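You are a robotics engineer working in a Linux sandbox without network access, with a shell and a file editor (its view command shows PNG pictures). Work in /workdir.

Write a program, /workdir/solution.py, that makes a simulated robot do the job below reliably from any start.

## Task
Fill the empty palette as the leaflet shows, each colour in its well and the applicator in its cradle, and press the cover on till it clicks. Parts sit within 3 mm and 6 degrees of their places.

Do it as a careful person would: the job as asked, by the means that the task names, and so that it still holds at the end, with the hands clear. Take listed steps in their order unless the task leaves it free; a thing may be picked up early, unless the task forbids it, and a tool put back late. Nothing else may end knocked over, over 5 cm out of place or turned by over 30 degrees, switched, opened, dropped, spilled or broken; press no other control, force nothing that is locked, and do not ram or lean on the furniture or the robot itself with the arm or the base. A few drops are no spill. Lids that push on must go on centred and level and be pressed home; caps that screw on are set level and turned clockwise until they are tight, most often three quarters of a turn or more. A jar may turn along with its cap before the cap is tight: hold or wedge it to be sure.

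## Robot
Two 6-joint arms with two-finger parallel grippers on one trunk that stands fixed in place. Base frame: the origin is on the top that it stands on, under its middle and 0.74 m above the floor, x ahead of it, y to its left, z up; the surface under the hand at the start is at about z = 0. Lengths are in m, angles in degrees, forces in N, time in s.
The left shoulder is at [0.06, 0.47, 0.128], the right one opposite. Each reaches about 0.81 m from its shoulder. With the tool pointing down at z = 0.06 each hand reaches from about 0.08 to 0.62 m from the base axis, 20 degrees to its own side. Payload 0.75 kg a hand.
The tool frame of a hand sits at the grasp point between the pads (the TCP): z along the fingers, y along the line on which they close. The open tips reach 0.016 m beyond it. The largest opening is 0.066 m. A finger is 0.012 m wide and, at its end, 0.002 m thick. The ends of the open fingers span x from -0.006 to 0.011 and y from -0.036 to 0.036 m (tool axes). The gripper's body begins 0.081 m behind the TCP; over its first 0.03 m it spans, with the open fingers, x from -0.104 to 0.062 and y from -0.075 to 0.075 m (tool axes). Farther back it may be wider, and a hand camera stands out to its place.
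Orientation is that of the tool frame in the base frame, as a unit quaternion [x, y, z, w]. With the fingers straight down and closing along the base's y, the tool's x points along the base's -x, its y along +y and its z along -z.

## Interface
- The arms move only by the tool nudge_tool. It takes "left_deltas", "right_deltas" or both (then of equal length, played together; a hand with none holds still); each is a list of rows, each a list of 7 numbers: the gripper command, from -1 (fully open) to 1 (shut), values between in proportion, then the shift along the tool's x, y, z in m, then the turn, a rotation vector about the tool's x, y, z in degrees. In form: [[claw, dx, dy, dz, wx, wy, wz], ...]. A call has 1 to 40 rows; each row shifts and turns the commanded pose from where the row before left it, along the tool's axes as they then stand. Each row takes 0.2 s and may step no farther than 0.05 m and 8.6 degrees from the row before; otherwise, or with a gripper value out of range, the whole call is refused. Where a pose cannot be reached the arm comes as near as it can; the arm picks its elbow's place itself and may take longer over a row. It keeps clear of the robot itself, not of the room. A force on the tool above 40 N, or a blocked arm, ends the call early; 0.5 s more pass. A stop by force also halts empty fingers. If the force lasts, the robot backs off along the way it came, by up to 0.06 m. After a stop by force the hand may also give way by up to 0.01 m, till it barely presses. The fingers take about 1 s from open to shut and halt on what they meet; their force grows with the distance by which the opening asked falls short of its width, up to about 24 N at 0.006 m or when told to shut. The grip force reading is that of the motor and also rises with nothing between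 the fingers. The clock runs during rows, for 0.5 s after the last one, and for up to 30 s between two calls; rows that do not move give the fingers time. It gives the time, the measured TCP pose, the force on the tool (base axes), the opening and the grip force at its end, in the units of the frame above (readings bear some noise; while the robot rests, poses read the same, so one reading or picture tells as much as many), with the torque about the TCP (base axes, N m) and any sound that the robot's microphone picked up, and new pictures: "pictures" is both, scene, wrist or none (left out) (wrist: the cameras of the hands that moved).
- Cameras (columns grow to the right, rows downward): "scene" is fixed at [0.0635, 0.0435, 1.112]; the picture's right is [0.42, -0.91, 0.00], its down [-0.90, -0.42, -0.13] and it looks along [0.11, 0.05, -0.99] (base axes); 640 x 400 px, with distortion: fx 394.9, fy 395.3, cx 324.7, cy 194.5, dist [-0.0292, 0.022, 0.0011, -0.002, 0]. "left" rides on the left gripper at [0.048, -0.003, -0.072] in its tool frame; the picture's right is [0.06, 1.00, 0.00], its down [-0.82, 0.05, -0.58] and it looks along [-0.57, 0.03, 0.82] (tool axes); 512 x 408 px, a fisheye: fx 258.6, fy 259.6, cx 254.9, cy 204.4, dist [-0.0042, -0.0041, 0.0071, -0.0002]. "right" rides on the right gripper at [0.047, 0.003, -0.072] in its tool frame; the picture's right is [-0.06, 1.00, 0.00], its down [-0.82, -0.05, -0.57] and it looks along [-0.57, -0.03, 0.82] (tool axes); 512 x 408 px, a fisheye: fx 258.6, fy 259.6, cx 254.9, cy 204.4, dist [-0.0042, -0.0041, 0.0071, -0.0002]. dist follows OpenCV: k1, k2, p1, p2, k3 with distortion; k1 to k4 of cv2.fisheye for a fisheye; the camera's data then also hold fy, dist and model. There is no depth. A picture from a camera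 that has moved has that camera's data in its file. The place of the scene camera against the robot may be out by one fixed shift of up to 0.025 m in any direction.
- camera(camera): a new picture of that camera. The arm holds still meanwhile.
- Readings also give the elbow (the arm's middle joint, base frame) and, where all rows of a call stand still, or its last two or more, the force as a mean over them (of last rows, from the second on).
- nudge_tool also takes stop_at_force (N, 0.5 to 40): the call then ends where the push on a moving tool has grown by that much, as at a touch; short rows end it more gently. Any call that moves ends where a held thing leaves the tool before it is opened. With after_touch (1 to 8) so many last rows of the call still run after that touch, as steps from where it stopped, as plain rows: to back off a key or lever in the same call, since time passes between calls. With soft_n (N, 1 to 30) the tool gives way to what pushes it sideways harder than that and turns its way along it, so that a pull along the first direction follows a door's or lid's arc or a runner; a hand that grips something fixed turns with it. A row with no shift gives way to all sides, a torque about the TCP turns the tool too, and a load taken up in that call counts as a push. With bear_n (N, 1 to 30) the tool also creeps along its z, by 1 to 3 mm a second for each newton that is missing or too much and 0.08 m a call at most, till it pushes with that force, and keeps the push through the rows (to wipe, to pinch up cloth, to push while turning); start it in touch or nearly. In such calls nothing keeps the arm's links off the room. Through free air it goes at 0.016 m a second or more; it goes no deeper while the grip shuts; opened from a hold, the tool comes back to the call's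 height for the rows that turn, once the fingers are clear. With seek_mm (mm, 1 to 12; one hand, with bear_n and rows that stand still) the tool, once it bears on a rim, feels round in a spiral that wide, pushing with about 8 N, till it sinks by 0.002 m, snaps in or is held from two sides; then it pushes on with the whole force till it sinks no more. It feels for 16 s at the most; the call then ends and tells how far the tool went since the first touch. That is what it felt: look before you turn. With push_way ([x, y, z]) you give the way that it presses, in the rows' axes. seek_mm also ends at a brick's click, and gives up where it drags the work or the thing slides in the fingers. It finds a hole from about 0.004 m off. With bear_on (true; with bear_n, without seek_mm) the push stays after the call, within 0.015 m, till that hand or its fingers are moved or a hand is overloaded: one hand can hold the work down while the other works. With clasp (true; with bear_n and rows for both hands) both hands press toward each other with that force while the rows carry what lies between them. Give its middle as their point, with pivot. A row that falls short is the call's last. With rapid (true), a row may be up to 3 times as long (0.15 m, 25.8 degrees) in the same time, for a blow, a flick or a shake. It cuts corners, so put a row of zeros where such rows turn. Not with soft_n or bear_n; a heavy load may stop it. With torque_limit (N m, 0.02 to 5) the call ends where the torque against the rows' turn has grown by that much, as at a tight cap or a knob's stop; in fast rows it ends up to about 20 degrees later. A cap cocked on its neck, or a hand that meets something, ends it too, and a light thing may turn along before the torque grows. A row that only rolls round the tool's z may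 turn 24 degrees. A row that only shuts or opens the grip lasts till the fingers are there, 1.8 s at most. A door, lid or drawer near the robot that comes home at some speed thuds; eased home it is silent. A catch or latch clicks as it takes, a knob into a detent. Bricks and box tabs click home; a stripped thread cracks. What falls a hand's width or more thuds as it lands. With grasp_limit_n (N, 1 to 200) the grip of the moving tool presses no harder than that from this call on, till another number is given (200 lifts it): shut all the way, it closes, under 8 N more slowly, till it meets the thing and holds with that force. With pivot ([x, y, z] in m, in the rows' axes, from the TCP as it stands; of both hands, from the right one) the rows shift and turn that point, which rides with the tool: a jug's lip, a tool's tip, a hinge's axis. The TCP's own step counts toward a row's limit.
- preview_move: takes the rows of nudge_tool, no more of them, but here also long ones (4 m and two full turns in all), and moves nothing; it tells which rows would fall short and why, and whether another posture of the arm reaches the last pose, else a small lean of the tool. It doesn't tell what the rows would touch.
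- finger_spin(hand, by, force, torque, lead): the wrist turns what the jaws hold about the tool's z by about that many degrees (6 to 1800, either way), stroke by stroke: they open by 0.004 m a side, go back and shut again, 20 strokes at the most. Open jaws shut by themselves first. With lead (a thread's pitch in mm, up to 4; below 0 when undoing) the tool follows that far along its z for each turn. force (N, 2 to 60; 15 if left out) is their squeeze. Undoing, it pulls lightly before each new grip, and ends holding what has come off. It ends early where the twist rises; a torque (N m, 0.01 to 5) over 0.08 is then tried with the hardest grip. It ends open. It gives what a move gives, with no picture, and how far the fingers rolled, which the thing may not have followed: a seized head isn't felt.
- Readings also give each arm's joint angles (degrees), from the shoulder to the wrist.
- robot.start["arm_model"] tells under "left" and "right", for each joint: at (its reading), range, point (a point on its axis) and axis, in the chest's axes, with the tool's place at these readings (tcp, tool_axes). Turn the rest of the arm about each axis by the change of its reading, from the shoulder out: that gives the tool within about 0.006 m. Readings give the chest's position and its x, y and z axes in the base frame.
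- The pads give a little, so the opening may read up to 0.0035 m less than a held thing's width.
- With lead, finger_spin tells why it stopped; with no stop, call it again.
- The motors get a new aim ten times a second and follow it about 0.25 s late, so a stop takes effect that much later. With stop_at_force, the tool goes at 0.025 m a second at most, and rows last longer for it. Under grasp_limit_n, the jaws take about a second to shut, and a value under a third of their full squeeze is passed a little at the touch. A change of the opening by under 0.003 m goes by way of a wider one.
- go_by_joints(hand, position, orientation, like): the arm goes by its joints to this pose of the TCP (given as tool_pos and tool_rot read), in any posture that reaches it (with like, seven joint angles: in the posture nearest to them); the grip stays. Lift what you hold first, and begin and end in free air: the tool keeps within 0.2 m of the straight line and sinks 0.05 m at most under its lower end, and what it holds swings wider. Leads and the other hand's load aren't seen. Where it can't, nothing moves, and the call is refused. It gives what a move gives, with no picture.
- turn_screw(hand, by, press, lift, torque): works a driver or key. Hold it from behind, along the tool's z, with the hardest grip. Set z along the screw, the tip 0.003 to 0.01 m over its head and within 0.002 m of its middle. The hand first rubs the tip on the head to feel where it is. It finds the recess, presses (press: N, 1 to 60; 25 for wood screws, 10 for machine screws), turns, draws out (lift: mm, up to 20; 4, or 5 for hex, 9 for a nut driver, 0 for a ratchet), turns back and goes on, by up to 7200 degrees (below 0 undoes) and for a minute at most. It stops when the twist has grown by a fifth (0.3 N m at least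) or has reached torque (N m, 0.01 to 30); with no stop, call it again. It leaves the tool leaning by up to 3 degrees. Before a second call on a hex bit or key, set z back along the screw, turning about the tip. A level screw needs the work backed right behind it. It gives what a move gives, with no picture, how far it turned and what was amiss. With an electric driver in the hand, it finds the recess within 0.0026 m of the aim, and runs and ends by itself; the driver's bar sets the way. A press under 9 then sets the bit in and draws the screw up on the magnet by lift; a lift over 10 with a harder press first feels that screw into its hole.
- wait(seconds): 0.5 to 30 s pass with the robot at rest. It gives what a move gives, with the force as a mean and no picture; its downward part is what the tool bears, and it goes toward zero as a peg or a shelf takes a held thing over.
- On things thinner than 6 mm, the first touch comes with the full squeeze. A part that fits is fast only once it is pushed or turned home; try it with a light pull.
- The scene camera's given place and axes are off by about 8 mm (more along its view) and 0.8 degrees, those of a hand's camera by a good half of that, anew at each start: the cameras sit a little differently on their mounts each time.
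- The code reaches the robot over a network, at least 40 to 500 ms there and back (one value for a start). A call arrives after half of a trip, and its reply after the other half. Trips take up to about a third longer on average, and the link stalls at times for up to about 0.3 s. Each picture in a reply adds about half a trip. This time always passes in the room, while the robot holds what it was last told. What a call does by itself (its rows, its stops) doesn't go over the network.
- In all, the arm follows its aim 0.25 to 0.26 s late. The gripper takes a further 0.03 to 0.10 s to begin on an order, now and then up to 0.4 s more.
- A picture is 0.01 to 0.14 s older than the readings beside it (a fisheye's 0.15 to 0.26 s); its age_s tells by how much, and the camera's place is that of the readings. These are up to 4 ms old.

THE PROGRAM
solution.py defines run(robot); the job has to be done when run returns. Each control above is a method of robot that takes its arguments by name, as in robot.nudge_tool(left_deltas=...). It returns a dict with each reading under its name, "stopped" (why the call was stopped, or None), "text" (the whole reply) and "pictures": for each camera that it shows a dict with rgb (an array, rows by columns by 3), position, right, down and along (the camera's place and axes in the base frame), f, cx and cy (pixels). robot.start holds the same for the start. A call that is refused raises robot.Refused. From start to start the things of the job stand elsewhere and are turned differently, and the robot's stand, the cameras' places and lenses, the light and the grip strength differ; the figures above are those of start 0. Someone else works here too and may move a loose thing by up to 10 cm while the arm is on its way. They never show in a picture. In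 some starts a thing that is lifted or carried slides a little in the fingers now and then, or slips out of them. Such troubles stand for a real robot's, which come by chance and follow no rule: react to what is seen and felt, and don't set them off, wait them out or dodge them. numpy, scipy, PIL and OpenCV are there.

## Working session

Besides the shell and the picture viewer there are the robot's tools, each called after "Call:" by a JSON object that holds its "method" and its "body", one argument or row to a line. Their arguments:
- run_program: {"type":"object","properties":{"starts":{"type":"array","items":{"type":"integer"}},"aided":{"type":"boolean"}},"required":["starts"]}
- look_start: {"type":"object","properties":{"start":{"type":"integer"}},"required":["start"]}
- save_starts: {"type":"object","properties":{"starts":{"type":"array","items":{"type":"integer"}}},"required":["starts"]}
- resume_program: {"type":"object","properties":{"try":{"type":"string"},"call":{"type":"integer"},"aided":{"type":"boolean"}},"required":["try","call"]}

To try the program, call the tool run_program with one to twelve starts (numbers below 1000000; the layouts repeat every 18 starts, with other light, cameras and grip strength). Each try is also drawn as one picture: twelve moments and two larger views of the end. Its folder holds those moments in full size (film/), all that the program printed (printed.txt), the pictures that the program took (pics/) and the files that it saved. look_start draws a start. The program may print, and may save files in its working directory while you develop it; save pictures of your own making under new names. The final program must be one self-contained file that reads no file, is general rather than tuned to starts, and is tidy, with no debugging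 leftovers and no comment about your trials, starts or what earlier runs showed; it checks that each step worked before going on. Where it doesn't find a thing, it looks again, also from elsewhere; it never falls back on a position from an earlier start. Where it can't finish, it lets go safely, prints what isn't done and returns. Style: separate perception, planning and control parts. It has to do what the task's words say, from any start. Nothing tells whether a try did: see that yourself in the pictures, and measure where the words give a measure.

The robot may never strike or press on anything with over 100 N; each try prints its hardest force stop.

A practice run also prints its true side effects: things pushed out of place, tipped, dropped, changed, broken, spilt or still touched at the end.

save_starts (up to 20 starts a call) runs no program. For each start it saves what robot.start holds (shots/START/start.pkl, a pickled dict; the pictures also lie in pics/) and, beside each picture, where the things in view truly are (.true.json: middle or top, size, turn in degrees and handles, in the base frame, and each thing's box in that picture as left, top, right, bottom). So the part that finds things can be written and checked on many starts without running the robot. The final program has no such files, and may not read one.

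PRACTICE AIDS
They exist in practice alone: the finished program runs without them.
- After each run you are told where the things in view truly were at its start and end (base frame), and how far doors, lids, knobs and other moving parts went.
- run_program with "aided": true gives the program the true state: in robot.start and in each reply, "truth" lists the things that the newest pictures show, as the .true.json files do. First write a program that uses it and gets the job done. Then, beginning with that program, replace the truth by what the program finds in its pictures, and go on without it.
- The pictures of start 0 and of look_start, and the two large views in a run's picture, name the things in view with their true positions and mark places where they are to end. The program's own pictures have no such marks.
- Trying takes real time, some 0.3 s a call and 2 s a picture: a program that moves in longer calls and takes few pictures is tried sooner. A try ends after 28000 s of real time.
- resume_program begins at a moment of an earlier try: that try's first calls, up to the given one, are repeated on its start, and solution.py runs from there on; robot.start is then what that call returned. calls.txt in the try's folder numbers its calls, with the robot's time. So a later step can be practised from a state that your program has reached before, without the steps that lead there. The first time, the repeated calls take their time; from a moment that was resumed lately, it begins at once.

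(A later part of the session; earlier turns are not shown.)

```bash
cd /workdir && cat src/b_sf.py src/b_t.py src/b_u.py
```

```text
# ----------------------------------------------------------------------------------------------
# Perception: pans and their shades
# ----------------------------------------------------------------------------------------------

def tint(colours):
    """Warmth (red against blue), greenness and lightness of colours, as logarithms."""
    red, green, blue = np.moveaxis(np.log(np.asarray(colours) + 12.0), -1, 0)
    return np.stack([red - blue, green - (red + blue) / 2, (red + green + blue) / 3], -1)


def in_view(colours):
    colours = colours.reshape(-1, 3)
    return colours[~np.isnan(colours[:, 0])]


def shade_costs(look, blur=1.0):
    """How badly a look matches each of the shades; a good match costs less than about 6."""
    means = np.array(list(SHADES.values()))
    warm, green = np.abs(means[:, :2]).T
    spread = np.c_[0.045 + 0.09 * warm + 0.04 * green, 0.016 + 0.07 * green + 0.015 * warm,
                   0.09 + 0.25 * means[:, 3], 0.045 + 0 * warm]
    return np.sum(3 * np.log1p(((look - means) / (blur * spread)) ** 2 / 4), 1)


def disc_outline(picture, frame, radius, span, signal=None, count=40):
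    """Rays to the edge of the disc around frame's origin, sought within span times its radius.

    Also gives how much of that edge should be in view.
    """
    starts, rim, ends = (picture.pixels(carry(frame, ring(count) * radius * s)) for s in (span[0], 1, span[1]))
    found, valid = first_edges(picture, starts, ends, signal)
    return picture.rays(found[valid]), np.mean(picture.shows(starts) & picture.shows(rim))


def fit_disc(picture, frame, reach=0.004, swell=0.0008):
    """Slide frame in its own plane onto the top of the pan that is about reach from its origin.

    On pale shades the outline may be that of the metal rim, so the radius is uncertain by swell.
    Also gives the share of the outline that bears the fit out.
    """
    pixel = norm(frame[:3, 3] - picture.eye) / picture.focal[0]
    for span in ((0.15, 1.7), (0.6, 1.35), (0.78, 1.22)):
        rays, _ = disc_outline(picture, frame, POWDER_RADIUS, span)
        if len(rays) < 12:
            return frame, 0.0
        met = meet_plane(frame, picture.eye, rays, 0.0)
        wide = 0.15 * POWDER_RADIUS * (span[1] - span[0])
        x, error, _ = robust_fit(lambda x: norm(met - x[:2], axis=1) - POWDER_RADIUS - x[2],
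                                 [reach, reach, swell], np.geomspace(wide, max(0.25 * wide, 0.4 * pixel), 4))
        frame = frame @ flat(*x[:2], 0)
    return frame, np.sum(np.abs(error) < max(0.9 * pixel, 0.0006)) / 40


@dataclass(eq=False)
class Disc:
    """A pan's top or an empty well as one picture shows it."""
    centre: np.ndarray
    eye: np.ndarray
    look: np.ndarray
    support: float
    distinct: bool
    clipped: bool

    @property
    def dark(self):
        return self.look[2] < -0.6 and norm(self.look[:2]) < 0.3


def measure_disc(picture, centre):
    """The level disc of a pan's size near centre, or None."""
    frame, support = fit_disc(picture, rigid(None, centre), reach=0.01, swell=0.00025)
    centre = frame[:3, 3]
    inside = in_view(picture.colours(centre + np.vstack([ring(12) * r for r in (0.003, 0.006, 0.009)])))
    around = in_view(picture.colours(centre + ring(32) * 0.034 - PAN_HEIGHT * UP))
    rims = picture.colours(centre + ring(24)[:, None] * np.linspace(0.7, 1.4, 9)[:, None] * POWDER_RADIUS)
    rims = rims[~np.isnan(rims).any((1, 2))] + 25
    if support < 0.45 or len(inside) < 24 or len(around) < 8 or len(rims) < 12:
        return None
    colour = np.median(inside, 0)
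    sheen = np.percentile(norm(np.log((inside + 25) / (colour + 25)), axis=1), 80)
    contrast = np.percentile(norm(np.log(rims / rims[:, :1]), axis=2).max(1), 15)
    if contrast < 0.06 or sheen > 0.33:
        return None
    look = np.r_[tint(colour) - [*picture.cast, tint(np.median(around, 0))[2]], sheen]
    return Disc(centre, picture.eye.copy(), look, support, contrast > 0.08 + 1.7 * sheen, colour.max() > 247)


def roundness(image, valid, radius):
    """How strongly each pixel is ringed by an edge at this radius (pixels) around a plain middle."""
    shade = np.log(cv2.GaussianBlur(image, (0, 0), 0.7) + 25)
    gx, gy = (cv2.Sobel(shade, cv2.CV_32F, *order, scale=1 / 8) for order in ((1, 0), (0, 1)))
    size = valid.shape[::-1]
    valid = cv2.erode(valid.astype(np.float32), np.ones((5, 5), np.uint8))

    def fetch(values, offset):
        return cv2.warpAffine(values, np.c_[np.eye(2), -offset], size)

    rims = []
    for way in ring(16)[:, :2]:
        edge = norm(gx * np.float32(way[0]) + gy * np.float32(way[1]), axis=2) * valid
        rims.append(np.max([fetch(edge, way * radius * s) for s in (0.9, 1.0, 1.12)], 0))
    core = cv2.getStructuringElement(cv2.MORPH_ELLIPSE, (int(0.6 * radius) * 2 + 1,) * 2).astype(np.float32)
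    busy = cv2.filter2D(np.sqrt(np.sum(gx ** 2 + gy ** 2, 2)), -1, core / core.sum())
    return (np.sort(rims, 0)[2:8].mean(0) - busy) * valid


def peaks_of(score, least, apart):
    best = cv2.dilate(score, np.ones((2 * apart + 1,) * 2, np.uint8))
    rows, columns = np.nonzero((score == best) & (score > least))
    order = np.argsort(-score[rows, columns])[:60]
    return list(zip(rows[order], columns[order]))


def find_discs(picture):
    """All pans and wells that the picture shows well."""
    step, reach = 0.0015, 1.5 * picture.eye[2]
    image, valid, points = picture.chart(flat(*picture.eye[:2], 0, 0.015), (reach, reach), step)
    valid &= norm(points[..., :2] - picture.eye[:2], axis=2) < reach
    discs = []
    for place in peaks_of(roundness(image, valid, POWDER_RADIUS / step), 0.012, 8):
        disc = measure_disc(picture, points[place])
        if disc and disc.distinct and all(norm(disc.centre - other.centre) > 0.02 for other in discs):
            discs.append(disc)
    return discs


# ----------------------------------------------------------------------------------------------
# Perception: the palette
# ----------------------------------------------------------------------------------------------

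def site_outlines(picture, palette, sites, filled, span):
    """Rays to the outlines of the wells or pans at these sites, each ray's site, and the shares in view."""
    tops = sites + np.where(filled, SEATED_TOP, (FLOOR_Z + DECK_Z) / 2)[:, None] * UP
    outlines = [disc_outline(picture, palette @ rigid(None, top), POWDER_RADIUS, span,
                             None if full else picture.grey) for top, full in zip(tops, filled)]
    rays, shares = zip(*outlines)
    return np.vstack(rays), np.repeat(np.arange(len(sites)), [len(r) for r in rays]), np.array(shares)


def site_misfit(picture, palette, rays, sites, filled, swell):
    """How far each ray passes outside its well or pan; these look larger by swell."""
    def outside(z, radius):
        return norm(meet_plane(palette, picture.eye, rays, z) - sites[:, :2], axis=1) - radius

    well = np.maximum(outside(FLOOR_Z, INLAY_RADIUS), outside(DECK_Z, WELL_RADIUS))
    return np.where(filled, outside(SEATED_TOP, POWDER_RADIUS) - swell[1], well - swell[0])


def bears_out(picture, palette, filled, swell, whole):
    """Whether the wells are seen where this pose puts them, and it is not off by a row or a column."""
    kinds = np.pad(filled.reshape(3, 4), 1, "edge").ravel()
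    rays, owner, shares = site_outlines(picture, palette, LATTICE, kinds, (0.65, 1.25))
    error = site_misfit(picture, palette, rays, LATTICE[owner], kinds[owner], swell)
    limit = max(0.0011, 0.9 * norm(palette[:3, 3] - picture.eye) / picture.focal[0])
    support = np.bincount(owner, np.abs(error) < limit, len(LATTICE)) / 40
    votes = ((shares > 0.6) * np.where(support > 0.5 * shares, 1, -1)).reshape(5, 6)
    seen, missed = votes[1:4, 1:5] > 0, votes[1:4, 1:5] < 0
    if seen.sum() < 3 or missed.sum() > 0.26 * seen.sum():
        return False
    if whole and not (seen.any(0).all() and seen.any(1).all() and seen.sum() > 7):
        return False
    return all(votes[row:row + 3, column:column + 4].sum() <= seen.sum() - missed.sum()
               for row, column in product(range(3), repeat=2))


def fit_palette(picture, guess, filled, whole=False):
    """The palette's pose near guess from the outlines of its wells and pans, or None.

    filled tells for each well whether it holds a pan. Also gives the fit's information matrix.
    """
    pose = guess
    for span, scales in (((0.1, 1.9), (4e-3, 2e-3, 1e-3)), ((0.45, 1.4), (1e-3, 6e-4, 4e-4)),
                         ((0.65, 1.25), (4e-4, 3e-4, 3e-4))):
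        rays, owner, _ = site_outlines(picture, pose, WELLS, filled, span)
        if len(rays) < 50:
            return None
        x, _, information = robust_fit(
            lambda x: site_misfit(picture, pose @ twist(x), rays, WELLS[owner], filled[owner], x[6:]),
            [0.02] * 3 + [0.1] * 3 + [0.0003] * 2, np.repeat(scales, 2))
        pose = pose @ twist(x)
    if pose[2, 2] < np.cos(0.2) or not bears_out(picture, pose, filled, x[6:], whole):
        return None
    return pose, inv(inv(information)[:6, :6])


def lattice_poses(picture):
    """Level poses of the palette that put its wells on the discs in the picture, the best first."""
    centres = np.array([at_height(disc.eye, disc.centre, 0.013) @ [1, 1j, 0] for disc in find_discs(picture)])
    wells, found = WELLS @ [1, 1j, 0], []
    for first, second in product(centres, repeat=2):
        if not 0.039 < abs(second - first) < 0.053 or (second - first).real < 0:
            continue
        for well in wells[np.arange(12) % 4 < 3]:
            turn = (second - first) / abs(second - first)
            origin = first - well * turn
            for limit in (0.013, 0.010):
                apart = np.abs((origin + turn * wells)[:, None] - centres)
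                hit = apart.min(1) < limit
                if hit.sum() < 6:
                    break
                model, seen = wells[hit], centres[apart.argmin(1)[hit]]
                turn = np.exp(1j * np.angle(np.vdot(model - model.mean(), seen - seen.mean())))
                origin = seen.mean() - model.mean() * turn
            else:
                score = np.sum(1 - (apart.min(1)[hit] / 0.013) ** 2)
                found.append((score, flat(origin.real, origin.imag, np.angle(turn))))
    poses = []
    for _, pose in sorted(found, key=lambda entry: -entry[0]):
        if all(np.abs(gap(pose, other)).max() > 0.02 for other in poses):
            poses.append(pose)
    return poses


def deck_colours(picture, palette):
    return in_view(picture.colours(carry(palette, BETWEEN_WELLS + DECK_Z * UP)))


def cradle_likeness(picture, palette):
    """The share of the strip where the cradle would be that has the deck's colour."""
    strip = [(x, y, DECK_Z) for x in np.linspace(-0.088, 0.088, 23) for y in (-0.0645, -0.070, -0.074)]
    deck, strip = deck_colours(picture, palette), in_view(picture.colours(carry(palette, strip)))
    if len(deck) == 0 or len(strip) < 20:
        return np.nan
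    change = np.abs(tint(strip) - tint(np.median(deck, 0)))
    return np.mean((change[:, 0] < 0.065) & (change[:, 2] < 0.3))


def find_palette(picture, filled, before=None):
    """Like fit_palette, wherever the palette lies; its pose before settles a doubt about its way round."""
    for pose in lattice_poses(picture)[:4]:
        turned = pose @ flat(0, 2 * WELLS[4, 1], np.pi)
        fits = [fit for guess in (pose, turned) if (fit := fit_palette(picture, guess, filled, whole=True))]
        if len(fits) == 1 and 1 < filled.sum() < 11:
            return fits[0]
        if len(fits) == 2:
            lead = cradle_likeness(picture, fits[0][0]) - cradle_likeness(picture, fits[1][0])
            if before is not None:
                lead = np.nan_to_num(lead) + 0.5 * pose[:3, 0] @ before[:3, 0]
            return fits[int(lead < 0)] if abs(lead) > 0.25 else None
    return None

# ----------------------------------------------------------------------------------------------
# Perception: applicator and cover
# ----------------------------------------------------------------------------------------------

def find_handles(picture, around, reach):
    """Level poses of all that looks like the applicator's pink handle, at the height of around."""
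    step = 0.0005 + reach / 400
    image, valid, points = picture.chart(rigid(None, around), (reach, reach), step)
    if not valid.any():
        return []
    pink = cv2.GaussianBlur(picture.cast[1] - tint(image)[..., 1], (0, 0), 0.7)
    patches = cv2.morphologyEx(((pink > 0.11) & valid).astype(np.uint8), cv2.MORPH_CLOSE, np.ones((3, 3)))
    count, labels, stats, _ = cv2.connectedComponentsWithStats(patches)
    poses = []
    for label in range(1, count):
        if not 3e-4 < stats[label, cv2.CC_STAT_AREA] * step ** 2 < 1.5e-3:
            continue
        patch = labels == label
        patch &= pink > 0.5 * np.percentile(pink[patch], 70)
        middle = points[patch].mean(0)
        body = points[patch] - middle
        way, across, _ = np.linalg.svd(body, full_matrices=False)[2]
        ends = np.percentile(body @ way, [1, 99])
        whole = valid[cv2.dilate(patch.astype(np.uint8), np.ones((5, 5))) > 0].all()
        if whole and np.std(body @ across) < 0.004 and abs(np.ptp(ends) / HANDLE_LENGTH - 1) < 0.15:
            poses.append(flat(*(middle + ends.mean() * way)[:2], heading(way), around[2]))
    return poses


def slide_of_handle(picture, pose):
    """How far the applicator has slid along its length from pose, or None if its ends do not show."""
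    places = np.arange(-0.065, 0.065, 0.0004)
    colours = picture.colours(carry(pose, np.outer(places, [1, 0, 0]) + APPLICATOR_RADIUS * UP))
    pink = np.convolve(picture.cast[1] - tint(colours)[:, 1] > 0.11, np.ones(7), "same") > 3
    if not pink.any() or abs(np.ptp(places[pink]) - HANDLE_LENGTH) > 0.008:
        return None
    return places[pink][[0, -1]].mean()


def fit_cover(picture, guess, spread, reaches):
    """The cover's pose near guess from the inner outline of its gold frame, or None."""
    half = PALETTE_HALF - COVER_WALL
    outline = rectangle(half, 0.004)
    outline = outline[np.min(np.abs(outline[:, :2]) / half, 1) < 0.85]
    normals = np.sign(outline) * (np.abs(outline) > [*(half - 1e-6), 1])
    offsets = np.sum(outline * normals, 1)
    gold = 100 * tint(cv2.GaussianBlur(picture.rgb, (0, 0), 0.8))[..., 0]
    pose = guess
    for reach in reaches:
        inside = normals @ carry(inv(pose), picture.eye) < offsets
        heights = np.where(inside, 0.0, COVER_HEIGHT)
        starts, ends = (picture.pixels(carry(pose, outline + heights[:, None] * UP + way * reach * normals))
                        for way in (-1, 1))
        found, valid = first_edges(picture, starts, ends, gold, share=0.4, floor=4.0)
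        if valid.sum() < 25:
            return None
        rays = picture.rays(found[valid])

        def misfit(x):
            met = meet_plane(pose @ twist(x), picture.eye, rays, heights[valid])
            return np.sum(met * normals[valid, :2], 1) - offsets[valid]

        x, error, _ = robust_fit(misfit, spread, np.geomspace(reach / 2, max(reach / 10, 0.0006), 5))
        pose = pose @ twist(x)
    fitting = normals[valid][np.abs(error) < 0.0015]
    expected = np.sum(picture.shows(starts) & picture.shows(ends))
    return pose if len(fitting) > 0.6 * expected and np.abs(fitting[:, :2]).sum(0).min() >= 6 else None

# ----------------------------------------------------------------------------------------------
# Perception: the table as a whole, and the leaflet
# ----------------------------------------------------------------------------------------------

class TableMap:
    """The warmth of the table top, pieced together from pictures."""
    STEP, FRAME, HALF = 0.002, flat(0.34, 0, 0, 0.006), (0.40, 0.60)

    def __init__(self, pictures):
        total, weights = 0.0, 1e-3
        for picture in pictures:
            image, valid, points = picture.chart(self.FRAME, self.HALF, self.STEP)
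            weight = valid / norm(points - picture.eye, axis=2) ** 6
            total, weights = total + weight * (tint(image)[..., 0] - picture.cast[0]), weights + weight
        self.warmth = np.where(weights > 1, total / weights, np.nan).astype(np.float32)

    def match(self, half, yaws, contrast, allowed, sides=(1, 1, 1, 1)):
        """The pose of the rectangle that is most surely cooler inside than out, or None.

        sides weighs its edges at +x, -x, +y and -y; allowed tells where its middle may be.
        """
        x, y = np.meshgrid(*[np.arange(-0.62, 0.62, self.STEP)] * 2)
        grid = np.stack([x, y, 0 * x], -1)
        reach = np.round(np.array(half) / self.STEP).astype(int)
        best, best_score = None, 0.4
        for yaw in np.radians(yaws):
            points = carry(self.FRAME @ flat(0, 0, yaw), grid)
            cells = (points[..., :2] - self.FRAME[:2, 3] + self.HALF) / self.STEP
            turned = cv2.remap(self.warmth, cells.astype(np.float32), None, cv2.INTER_LINEAR, borderValue=np.nan)
            score = 0.0
            for weight, (axis, way) in zip(sides, ((1, 1), (1, -1), (0, 1), (0, -1))):
                rise = np.nan_to_num(np.roll(turned, -2 * way, axis) - np.roll(turned, 2 * way, axis))
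                size = (1, 2 * reach[1] + 1) if axis else (2 * reach[0] + 1, 1)
                edge = cv2.blur(np.tanh(rise / contrast), size)
                score = score + weight / sum(sides) * np.roll(edge, -way * reach[1 - axis], axis)
            score = score * allowed(points)
            place = np.unravel_index(score.argmax(), score.shape)
            if score[place] > best_score:
                best, best_score = flat(*points[place][:2], yaw), score[place]
        return best

    def pan_tray(self):
        return self.match(PAN_TRAY_HALF, np.arange(-45, 45, 2), 0.1, lambda p: p[..., 1] > 0)

    def cover_tray(self):
        return self.match(COVER_TRAY_HALF, np.arange(0, 180, 3), 0.2, lambda p: p[..., 1] < -0.1)

    def cover(self, palette):
        return self.match(PALETTE_HALF - 0.007, np.arange(0, 180, 3), 0.4,
                          lambda p: norm(p - palette[:3, 3], axis=2) > 0.12)

    def leaflet(self):
        """The leaflet's pose: the origin in the middle of its front edge, x pointing behind it."""
        depth = 0.012
        pose = self.match((depth, LEAFLET_HALF), np.arange(-20, 20.1, 1), 0.15,
                          lambda p: p[..., 0] > 0.45, (0, 4, 1, 1))
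        return None if pose is None else pose @ flat(-depth, 0, 0)


def read_leaflet(picture, leaflet):
    """The shade for each well, from the leaflet's drawing of the palette from above, or None."""
    step, rise = 0.0005, unit(np.array([LEAFLET_LEAN, 0, 1]))
    face = leaflet @ rigid(np.c_[[0, -1, 0], rise, np.cross([0, -1, 0], rise)])
    drawing = face @ rigid(None, DRAWING_MIDDLE)
    image, valid, points = picture.chart(drawing, (0.06, 0.05), step)
    rings = roundness(image, valid, DRAWING_SCALE * PAN_RADIUS / step)
    shifts = np.array(list(product(np.arange(-0.009, 0.009, step), repeat=2)))
    dots = DRAWING_SCALE * WELLS[:, :2] + shifts[:, None]
    scores = sample(rings, (dots + (0.06, 0.05)) / step)
    best = scores.sum(1).argmax()
    drawing = drawing @ flat(*shifts[best], 0)
    colours = picture.colours(carry(drawing, DRAWING_SCALE * (WELLS[:, None] + 0.006 * ring(8))))
    deck = in_view(picture.colours(carry(drawing, DRAWING_SCALE * BETWEEN_WELLS)))
    if np.isnan(colours).any() or np.median(scores[best]) < 0.01:
        return None
    looks = (tint(np.median(colours, 1)) - tint(np.median(deck, 0))) * PRINT_GAIN + PRINT_OFFSET
    costs = np.array([shade_costs(np.r_[look, 0.05], blur=1.5) for look in looks])
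    wells, shades = linear_sum_assignment(costs)
    return [list(SHADES)[shade] for shade in shades] if costs[wells, shades].max() < 8 else None
```

```bash
cd /workdir && cat src/c_model.py src/c_table.py src/c_tparts.py
```

```text
# ----------------------------------------------------------------------------------------------
# Perception: where the hands truly are
# ----------------------------------------------------------------------------------------------

SIDES = ("right", "left")
TURNING_JOINTS = [0, 1, 3, 4, 5, 6]


def read_tool(reply, side):
    return rigid(Rotation.from_quat(reply[f"{side}_tool_rot"]).as_matrix(), reply[f"{side}_tool_pos"])


class Chain:
    """An arm's kinematics, from the model that the robot gives of itself."""

    def __init__(self, start, side):
        model = start["arm_model"][side]
        chest = rigid(np.transpose(start["chest axes"]), start["chest position"])
        self.zero = np.radians(model["at"])[TURNING_JOINTS]
        self.limits = np.radians(model["range"])[TURNING_JOINTS]
        self.points = carry(chest, model["point"])[TURNING_JOINTS]
        self.axes = unit(np.array(model["axis"])[TURNING_JOINTS] @ chest[:3, :3].T)
        self.tool = chest @ rigid(np.transpose(model["tool_axes"]), model["tcp"])
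        self.shoulder = self.points[1]
        self.wrist_length = norm(self.points[4] - self.tool[:3, 3])

    def links(self, joints):
        """The tool's pose, and the axes of the joints with a point on each."""
        pose, axes, points = np.eye(4), [], []
        for axis, point, angle in zip(self.axes, self.points, joints - self.zero):
            axes.append(pose[:3, :3] @ axis)
            points.append(carry(pose, point))
            turn = twist([0, 0, 0, *(axis * angle)])
            turn[:3, 3] = point - turn[:3, :3] @ point
            pose = pose @ turn
        return pose @ self.tool, np.array(axes), np.array(points)

    def forward(self, joints):
        return self.links(joints)[0]

    def slopes(self, joints):
        pose, axes, points = self.links(joints)
        return pose, np.hstack([np.cross(axes, pose[:3, 3] - points), axes]).T

    def wrist(self, tool):
        """The way from the shoulder to the wrist."""
        return tool[:3, 3] - self.wrist_length * tool[:3, 2] - self.shoulder

    def posture(self, tool):
        """Rough joint angles, elbow up, for a tool that points down."""
        outward, sense = heading(self.wrist(tool)), self.axes[0, 2]
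        roll = wrap(outward - heading(-tool[:3, 0]))
        return np.r_[sense * outward, np.radians([20, 70, 0, 90]), sense * roll]

    def inverse(self, goal, near):
        joints = np.array(near, float)
        for _ in range(25):
            pose, slope = self.slopes(joints)
            error = gap(goal, pose)
            if np.abs(error).max() < 1e-6:
                break
            step = np.linalg.solve(slope.T @ slope + 1e-5 * np.eye(6), slope.T @ error)
            joints += step / max(1.0, np.abs(step).max() / 0.5)
            joints[2] = np.clip(joints[2], *self.limits[2])
        return joints


@dataclass
class View:
    """A hand camera's shot with the readings that go with it."""
    side: str
    shot: dict
    joints: np.ndarray
    opening: float


class Calibration:
    """A Kalman filter over the palette's pose and each arm's errors, and the cameras' traits.

    An arm's errors are an offset at each joint, a pose between tool and fingers, and a shift of
    its foot.
    """

    def __init__(self, start):
        self.chains = {side: Chain(start, side) for side in SIDES}
        self.parts = {"left": slice(3, 18), "right": slice(18, 33)}
        arm = np.r_[np.radians([1.5, 1.2, 1.2, 3.0, 2.5, 2.5]), [0.0015] * 3, np.radians([0.5] * 3),
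                    0.003, 0.003, 0.001]
        self.state = np.zeros(33)
        for part in self.parts.values():
            self.state[part.start + 6] = TIP_X
        self.covariance = np.diag(np.r_[1.0, 1.0, 1.0, arm, arm] ** 2)
        self.tuned = set()
        self.casts = dict.fromkeys(SIDES, DECK_TINT)
        self.mounts = {}
        for side in SIDES:
            shot = start["pictures"][side]
            camera = rigid(np.transpose([shot["right"], shot["down"], shot["along"]]), shot["position"])
            self.mounts[side] = inv(read_tool(start, side) @ flat(TIP_X, 0, 0)) @ camera

    @property
    def palette(self):
        return flat(*self.state[:3])

    def hand(self, side, joints, state=None):
        """The fingers' true pose at these joint readings."""
        errors = (self.state if state is None else state)[self.parts[side]]
        return shifted(self.chains[side].forward(joints + errors[:6]) @ twist(errors[6:12]), errors[12:])

    def joints(self, side, hand, near=None):
        """The joint readings at which the fingers truly have this pose."""
        chain, errors = self.chains[side], self.state[self.parts[side]]
        tool = shifted(hand, -errors[12:]) @ inv(twist(errors[6:12]))
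        return chain.inverse(tool, chain.posture(tool) if near is None else near + errors[:6]) - errors[:6]

    def picture(self, view, fingers_hidden=True):
        hand = self.hand(view.side, view.joints)
        picture = Picture(view.shot, hand @ self.mounts[view.side], self.casts[view.side])
        if fingers_hidden:
            picture.hide_fingers(hand, view.opening)
        return picture

    def take_mount(self, views):
        """Locate a camera on its hand from views with the fingers open; tells whether that worked."""
        side = views[0].side
        mount = locate_camera_on_hand([view.shot for view in views], views[0].opening, self.mounts[side])
        if mount is not None:
            self.mounts[side] = mount
        return mount is not None

    def take_cast(self, views):
        """Learn a camera's colour cast from views of the palette's deck."""
        deck = np.vstack([deck_colours(self.picture(view), self.palette) for view in views])
        if len(deck):
            unclipped = deck.max(1) <= max(245, np.percentile(deck.max(1), 20))
            self.casts[views[0].side] = np.median(tint(deck[unclipped]), 0)[:2]

    def observe(self, view, palette, information):
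        """Take in the palette's pose as a view shows it.

        Gives the pose at which that hand, staying close to where it is, will meet the palette.
        """
        in_hand = inv(self.hand(view.side, view.joints)) @ palette

        def misfit(state):
            return untwist(inv(flat(*state[:3])) @ self.hand(view.side, view.joints, state) @ in_hand)

        noise = 4 * inv(information) + np.diag(np.square([0.0006] * 3 + [0.002] * 3))
        error, slope = jacobian(misfit, self.state)
        drift = np.zeros(len(self.state))
        drift[self.parts[view.side]][:6] = np.radians(0.04)
        for slid in (0.0003, 0.003, 0.1):
            drift[:3] = slid, slid, 5 * slid
            covariance = self.covariance + np.diag(drift ** 2)
            if error @ np.linalg.solve(slope @ covariance @ slope.T + noise, error) < 22:
                break
        if slid == 0.1 or not self.tuned:
            self.state[:3] = *palette[:2, 3], heading(palette[:3, 0])
        state = self.state
        for _ in range(3):
            error, slope = jacobian(misfit, state)
            gain = covariance @ slope.T @ inv(slope @ covariance @ slope.T + noise)
            state = self.state - gain @ (error + slope @ (self.state - state))
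        self.state, self.covariance = state, covariance - gain @ slope @ covariance
        self.tuned.add(view.side)
        local = np.diag(np.square([0.002] * 3 + [0.008] * 3))
        return self.palette @ twist(local @ np.linalg.solve(local + 4 * inv(information), misfit(state)))

# ----------------------------------------------------------------------------------------------
# Perception: what is known of the things on the table
# ----------------------------------------------------------------------------------------------

class Pan:
    """A loose pan and the sightings of it."""

    def __init__(self, top, sightings):
        self.top, self.sightings, self.misses = top, sightings, 0
        self.closeness = 0.0

    @property
    def look(self):
        weights = [(0.2 if disc.clipped else 1) * disc.support / max(norm(disc.centre - disc.eye), 0.25) ** 3
                   for disc in self.sightings]
        return np.average([disc.look for disc in self.sightings], 0, weights)

    def resembles(self, disc):
        return norm((disc.look - self.look) * [1, 2, 0.6, 0]) < 0.3 + 0.15 * norm(self.look[:2])

    def add(self, disc, top):
        closeness = norm(top - disc.eye) ** -6
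        self.closeness = closeness + 0.5 * self.closeness
        self.top = self.top + (top - self.top) * closeness / self.closeness
        self.top[2] = top[2]
        self.sightings.append(disc)
        self.misses = 0


class Table:
    """Where the things lie, as the pictures so far have shown."""

    def __init__(self, calibration):
        self.calibration = calibration
        self.trays, self.pans = [], []
        self.leaflet = self.cover = self.applicator = None
        self.contents = [None] * len(WELLS)

    @property
    def palette(self):
        return self.calibration.palette

    @property
    def filled(self):
        return np.array([shade is not None for shade in self.contents])

    def see_palette(self, view, held=None, search=False):
        """The palette's pose in this view and the information in it, or None.

        held are points that outline what the hand holds. Without search the palette is only
        looked for where it was last seen.
        """
        picture, tuned = self.calibration.picture(view), self.calibration.tuned
        if held is not None:
            picture.hide(held, 3)
        fit = fit_palette(picture, self.palette, self.filled) if view.side in tuned else None
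        if fit and norm(gap(fit[0], self.palette) * [1, 1, 0, 0, 0, 0.1]) > 0.008:
            fit = fit_palette(picture, fit[0], self.filled, whole=True)
        if not fit and search:
            fit = find_palette(picture, self.filled, self.palette if tuned else None)
        return fit

    def take_survey(self, pictures):
        """Take in pictures that together show the whole table."""
        chart = TableMap(pictures)
        self.trays = [(pose, half) for pose, half in
                      ((chart.pan_tray(), PAN_TRAY_HALF), (chart.cover_tray(), COVER_TRAY_HALF)) if pose is not None]
        leaflet, self.cover = chart.leaflet(), chart.cover(self.palette)
        self.leaflet = self.leaflet if leaflet is None else leaflet
        if self.cover is not None:
            self.cover[2, 3] = self.floor(self.cover[:3, 3])
        self.applicator = None
        for picture in pictures:
            self.take_pans(picture)
        sightings = [(norm(pose[:3, 3] - picture.eye), pose) for picture in pictures
                     for pose in self.applicators(picture, picture.eye, 1.3 * picture.eye[2])]
        if sightings:
            self.applicator = min(sightings, key=lambda sighting: sighting[0])[1]

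    def floor(self, point):
        """The height of what a thing at this point rests on."""
        if beyond(self.palette, PALETTE_HALF, point) < 0:
            return DECK_Z
        return TRAY_FLOOR if any(beyond(pose, half, point) < 0 for pose, half in self.trays) else 0.0

    def pan_top(self, disc):
        """The middle of the top of the pan that this disc shows."""
        seated = at_height(disc.eye, disc.centre, SEATED_TOP)
        if norm(carry(self.palette, WELLS + SEATED_TOP * UP) - seated, axis=1).min() < 0.002:
            return seated
        return at_height(disc.eye, disc.centre, self.floor(disc.centre) + PAN_HEIGHT)

    def in_sight(self, eye, point):
        """Whether nothing tall stands at point or between it and eye."""
        return point[0] > -0.05 and self.room(along(point, eye, np.linspace(0, 0.7, 30)), cover=False) > 0.003

    def may_be_pan(self, disc, discs):
        if disc.dark and any(other.dark and 0 < norm(other.centre - disc.centre) < 0.068 for other in discs):
            return False
        if self.cover is not None and beyond(self.cover, PALETTE_HALF, disc.centre) < 0:
            return False
        if beyond(self.palette, PALETTE_HALF, disc.centre) < 0 and norm(disc.centre - disc.eye) > 0.26:
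            return False
        apart = norm(carry(self.palette, WELLS)[:, :2] - at_height(disc.eye, disc.centre, 0.015)[:2], axis=1)
        if apart.min() < 0.012 and (self.filled[apart.argmin()] or disc.dark and apart.min() < 0.008):
            return False
        return self.in_sight(disc.eye, disc.centre) and shade_costs(disc.look).min() < 11

    def take_pans(self, picture):
        """Bring the list of loose pans up to date with a picture."""
        discs = find_discs(picture)
        discs = [disc for disc in discs if self.may_be_pan(disc, discs)]
        for pan in list(self.pans):
            away = norm(pan.top - picture.eye)
            near = [disc for disc in discs
                    if norm(self.pan_top(disc) - pan.top) < 0.022 and pan.resembles(disc)]
            in_plain_view = (away < 1.5 * picture.eye[2] and self.in_sight(picture.eye, pan.top)
                             and picture.shows(picture.pixels(pan.top + 0.02 * ring(8))).all())
            disc = near[0] if near else measure_disc(picture, pan.top) if in_plain_view else None
            if near or disc and disc.support > 0.5 and pan.resembles(disc) and norm(disc.centre - pan.top) < 0.012:
                pan.add(disc, self.pan_top(disc))
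                discs = [other for other in discs if other not in near]
            elif in_plain_view:
                pan.misses += 2 if away < 0.2 else 1
                if pan.misses >= 2:
                    self.pans.remove(pan)
        for disc in discs:
            self.pans.append(Pan(self.pan_top(disc), []))
            self.pans[-1].add(disc, self.pan_top(disc))

    def pan_of(self, shade):
        """The loose pan of this shade, or None; each shade is given to one pan at the most."""
        if not self.pans:
            return None
        wanted = [name not in self.contents for name in SHADES]
        costs = np.array([shade_costs(pan.look) + 2 / len(pan.sightings) for pan in self.pans])
        costs = np.where(wanted, np.minimum(costs, 10), 10)
        for pan, index in zip(*linear_sum_assignment(costs)):
            if list(SHADES)[index] == shade and costs[pan, index] < 10:
                return self.pans[pan]
        return None

    def applicators(self, picture, around, reach):
        """Poses of what the picture shows like the applicator, resting on whatever is there."""
        poses = find_handles(picture, [*around[:2], self.floor(around) + APPLICATOR_RADIUS], reach)
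        for pose in poses:
            pose[:3, 3] = at_height(picture.eye, pose[:3, 3], self.floor(pose[:3, 3]) + APPLICATOR_RADIUS)
        return [pose for pose in poses if self.in_sight(picture.eye, pose[:3, 3])]

    def room(self, points, cover=True):
        """The least distance from these points to the tall things: leaflet, posts, walls and cover."""
        points = np.asarray(points)
        rooms = [WALL_Y - np.abs(points[:, 1])]
        for x, y, radius, height in POSTS:
            rooms.append(np.maximum(norm(points[:, :2] - (x, y), axis=1) - radius, points[:, 2] - height))
        if self.leaflet is not None:
            x, y, z = carry(inv(self.leaflet), points).T
            rooms.append(np.max([(LEAFLET_LEAN * z - x) / np.hypot(1, LEAFLET_LEAN),
                                 np.abs(y) - LEAFLET_HALF, z - LEAFLET_HEIGHT], 0))
        if cover and self.cover is not None:
            above = points[:, 2] - self.cover[2, 3]
            rooms.append(np.maximum(beyond(self.cover, PALETTE_HALF, points), above - COVER_HEIGHT))
            rooms.append(np.maximum(beyond(self.cover, (0, 0), points) - KNOB_RADIUS, above - KNOB_TOP))
        return np.min(rooms)

    def low_edges(self, but):
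        """Points along the upper edges of the low things, leaving out the one that lies at but."""
        applicator = rectangle((APPLICATOR_LENGTH / 2, APPLICATOR_RADIUS)) + APPLICATOR_RADIUS * UP
        tops = [pan.top for pan in self.pans] + list(carry(self.palette, WELLS[self.filled] + SEATED_TOP * UP))
        things = [(rigid(None, top), PAN_RADIUS * ring(24)) for top in tops]
        things += [(self.applicator, applicator), (self.cover, rectangle(PALETTE_HALF) + COVER_HEIGHT * UP)]
        edges = [carry(pose, outline) for pose, outline in things
                 if pose is not None and norm(pose[:2, 3] - but[:2]) > 0.005]
        edges += [carry(pose, rectangle(half - inset) + TRAY_RIM * UP)
                  for pose, half in self.trays for inset in (0, RIM_WIDTH)]
        return np.vstack([*edges, carry(self.palette, rectangle(PALETTE_HALF) + DECK_Z * UP)])

# ----------------------------------------------------------------------------------------------
# Perception: the parts to be fitted
# ----------------------------------------------------------------------------------------------

ALL_ROUND = np.radians(np.arange(0, 360, 15))
BOTH_WAYS = ALL_ROUND[::12]


class Part:
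    """A part: how it is held, where it belongs and how it is seen.

    place     its pose in the palette's frame
    spins     turns about the vertical that leave it looking the same
    turns     headings of the hand against it
    foot      the height of its underside, and
    depths    those of the fingertips (the best first), over the origin of its frame
    width     the opening that the fingers read when they hold it
    openings  those for taking it and for letting it go
    tilt      the hand's tilt (degrees) at which it is seated most surely
    """

    def __init__(self, table):
        self.table = table

    def outline(self, pose):
        return carry(pose, rectangle(self.half, 0.015) + self.foot * UP)

    def resting(self, pose):
        """The pose lowered onto whatever is under it."""
        return level(pose, self.table.floor(pose[:3, 3]) - self.foot)

    def hides(self, pose):
        """Points around what the part hides from the camera."""
        return self.outline(pose)


class PanPart(Part):
    spins = turns = ALL_ROUND
    half, foot, depths = (PAN_RADIUS, PAN_RADIUS), -PAN_HEIGHT, (-0.0085, -0.006)
    width, openings, squeeze, tilt = 0.0285, (0.047, 0.037), 200, -20
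    pick_looks, place_looks = (0.055, 0.022), (0.021, 0.009)
    tolerance = 0.0013

    def __init__(self, table, well, shade):
        super().__init__(table)
        self.well, self.shade, self.name = well, shade, f"the {shade} pan"
        self.place = rigid(None, WELLS[well] + SEATED_TOP * UP)
        self.pan = None

    def pose(self):
        self.pan = self.table.pan_of(self.shade)
        return None if self.pan is None else rigid(None, self.pan.top)

    def spot(self, picture):
        self.table.take_pans(picture)
        return self.pose()

    def refine(self, picture, pose):
        fitted = self.see_seated(picture, pose)
        return pose if fitted is None else fitted

    refine_held = refine

    def hides(self, pose):
        return carry(pose, np.vstack([PAN_RADIUS * ring(16) + z * UP for z in (0, self.foot)]))

    def see_seated(self, picture, seat):
        fitted, support = fit_disc(picture, seat)
        return fitted if support > 0.4 else None

    def note_taken(self):
        self.table.pans = [pan for pan in self.table.pans if pan is not self.pan]

    def note_loose(self, pose):
        self.table.contents[self.well] = None
        self.table.pans.append(Pan(pose[:3, 3].copy(), self.pan.sightings))

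    def note_seated(self):
        self.table.contents[self.well] = self.shade


class ApplicatorPart(Part):
    name, place = "the applicator", rigid(None, CRADLE + CRADLE_AXIS_Z * UP)
    spins = turns = BOTH_WAYS
    half, foot, depths = (APPLICATOR_LENGTH / 2, APPLICATOR_RADIUS), -APPLICATOR_RADIUS, (-0.003,)
    width, openings, squeeze, tilt = 0.008, (0.024, 0.015), 15, -10
    pick_looks, place_looks = (0.060, 0.025), (0.022, 0.010)
    tolerance = 0.002

    def pose(self):
        return self.table.applicator

    def spot(self, picture):
        before = self.table.applicator
        around = picture.eye if before is None else before[:3, 3]
        poses = self.table.applicators(picture, around, 0.2)
        if not poses:
            return None
        pose = min(poses, key=lambda pose: norm(pose[:3, 3] - around))
        turned = before is not None and pose[:3, 0] @ before[:3, 0] < 0
        self.table.applicator = pose @ flat(0, 0, np.pi * turned)
        return self.table.applicator

    def refine(self, picture, pose):
        seen = self.spot(picture)
        return pose if seen is None else seen

    def refine_held(self, picture, pose):
        return pose @ flat(slide_of_handle(picture, pose) or 0.0, 0, 0)

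    def see_seated(self, picture, seat):
        poses = find_handles(picture, seat[:3, 3], 0.1)
        return min(poses, key=lambda pose: norm(gap(pose, seat)[:3]), default=None)

    def note_taken(self):
        self.table.applicator = None

    def note_loose(self, pose):
        self.table.applicator = pose

    def note_seated(self):
        self.table.applicator = self.table.palette @ self.place


class CoverPart(Part):
    name, place = "the cover", rigid(None, COVER_SEAT_Z * UP)
    spins, turns = BOTH_WAYS, ALL_ROUND
    half, foot, depths = PALETTE_HALF, 0.0, (0.024,)
    width, openings, squeeze, tilt = 0.021, (0.04, 0.04), 200, 0
    pick_looks, place_looks = (0.105, 0.045), (0.033, 0.017)
    tolerance = 0.003

    def pose(self):
        return self.table.cover

    def spot(self, picture):
        if self.table.cover is None:
            return None
        pose = fit_cover(picture, self.table.cover, [0.03, 0.03, 0.01, 0.03, 0.03, 0.2], (0.03, 0.008, 0.004))
        if pose is not None:
            self.table.cover = pose
        return pose

    def refine(self, picture, pose):
        fitted = fit_cover(picture, pose, [0.004] * 3 + [0.03] * 3, (0.008, 0.004))
        return pose if fitted is None else fitted

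    refine_held = refine

    def hides(self, pose):
        return carry(pose, KNOB_RADIUS * ring(8) + COVER_HEIGHT * UP)

    def see_seated(self, picture, seat):
        return fit_cover(picture, seat, [0.004] * 3 + [0.03] * 3, (0.008, 0.004))

    def note_taken(self):
        self.table.cover = None

    def note_loose(self, pose):
        self.table.cover = pose

    def note_seated(self):
        self.table.cover = self.table.palette @ self.place
```

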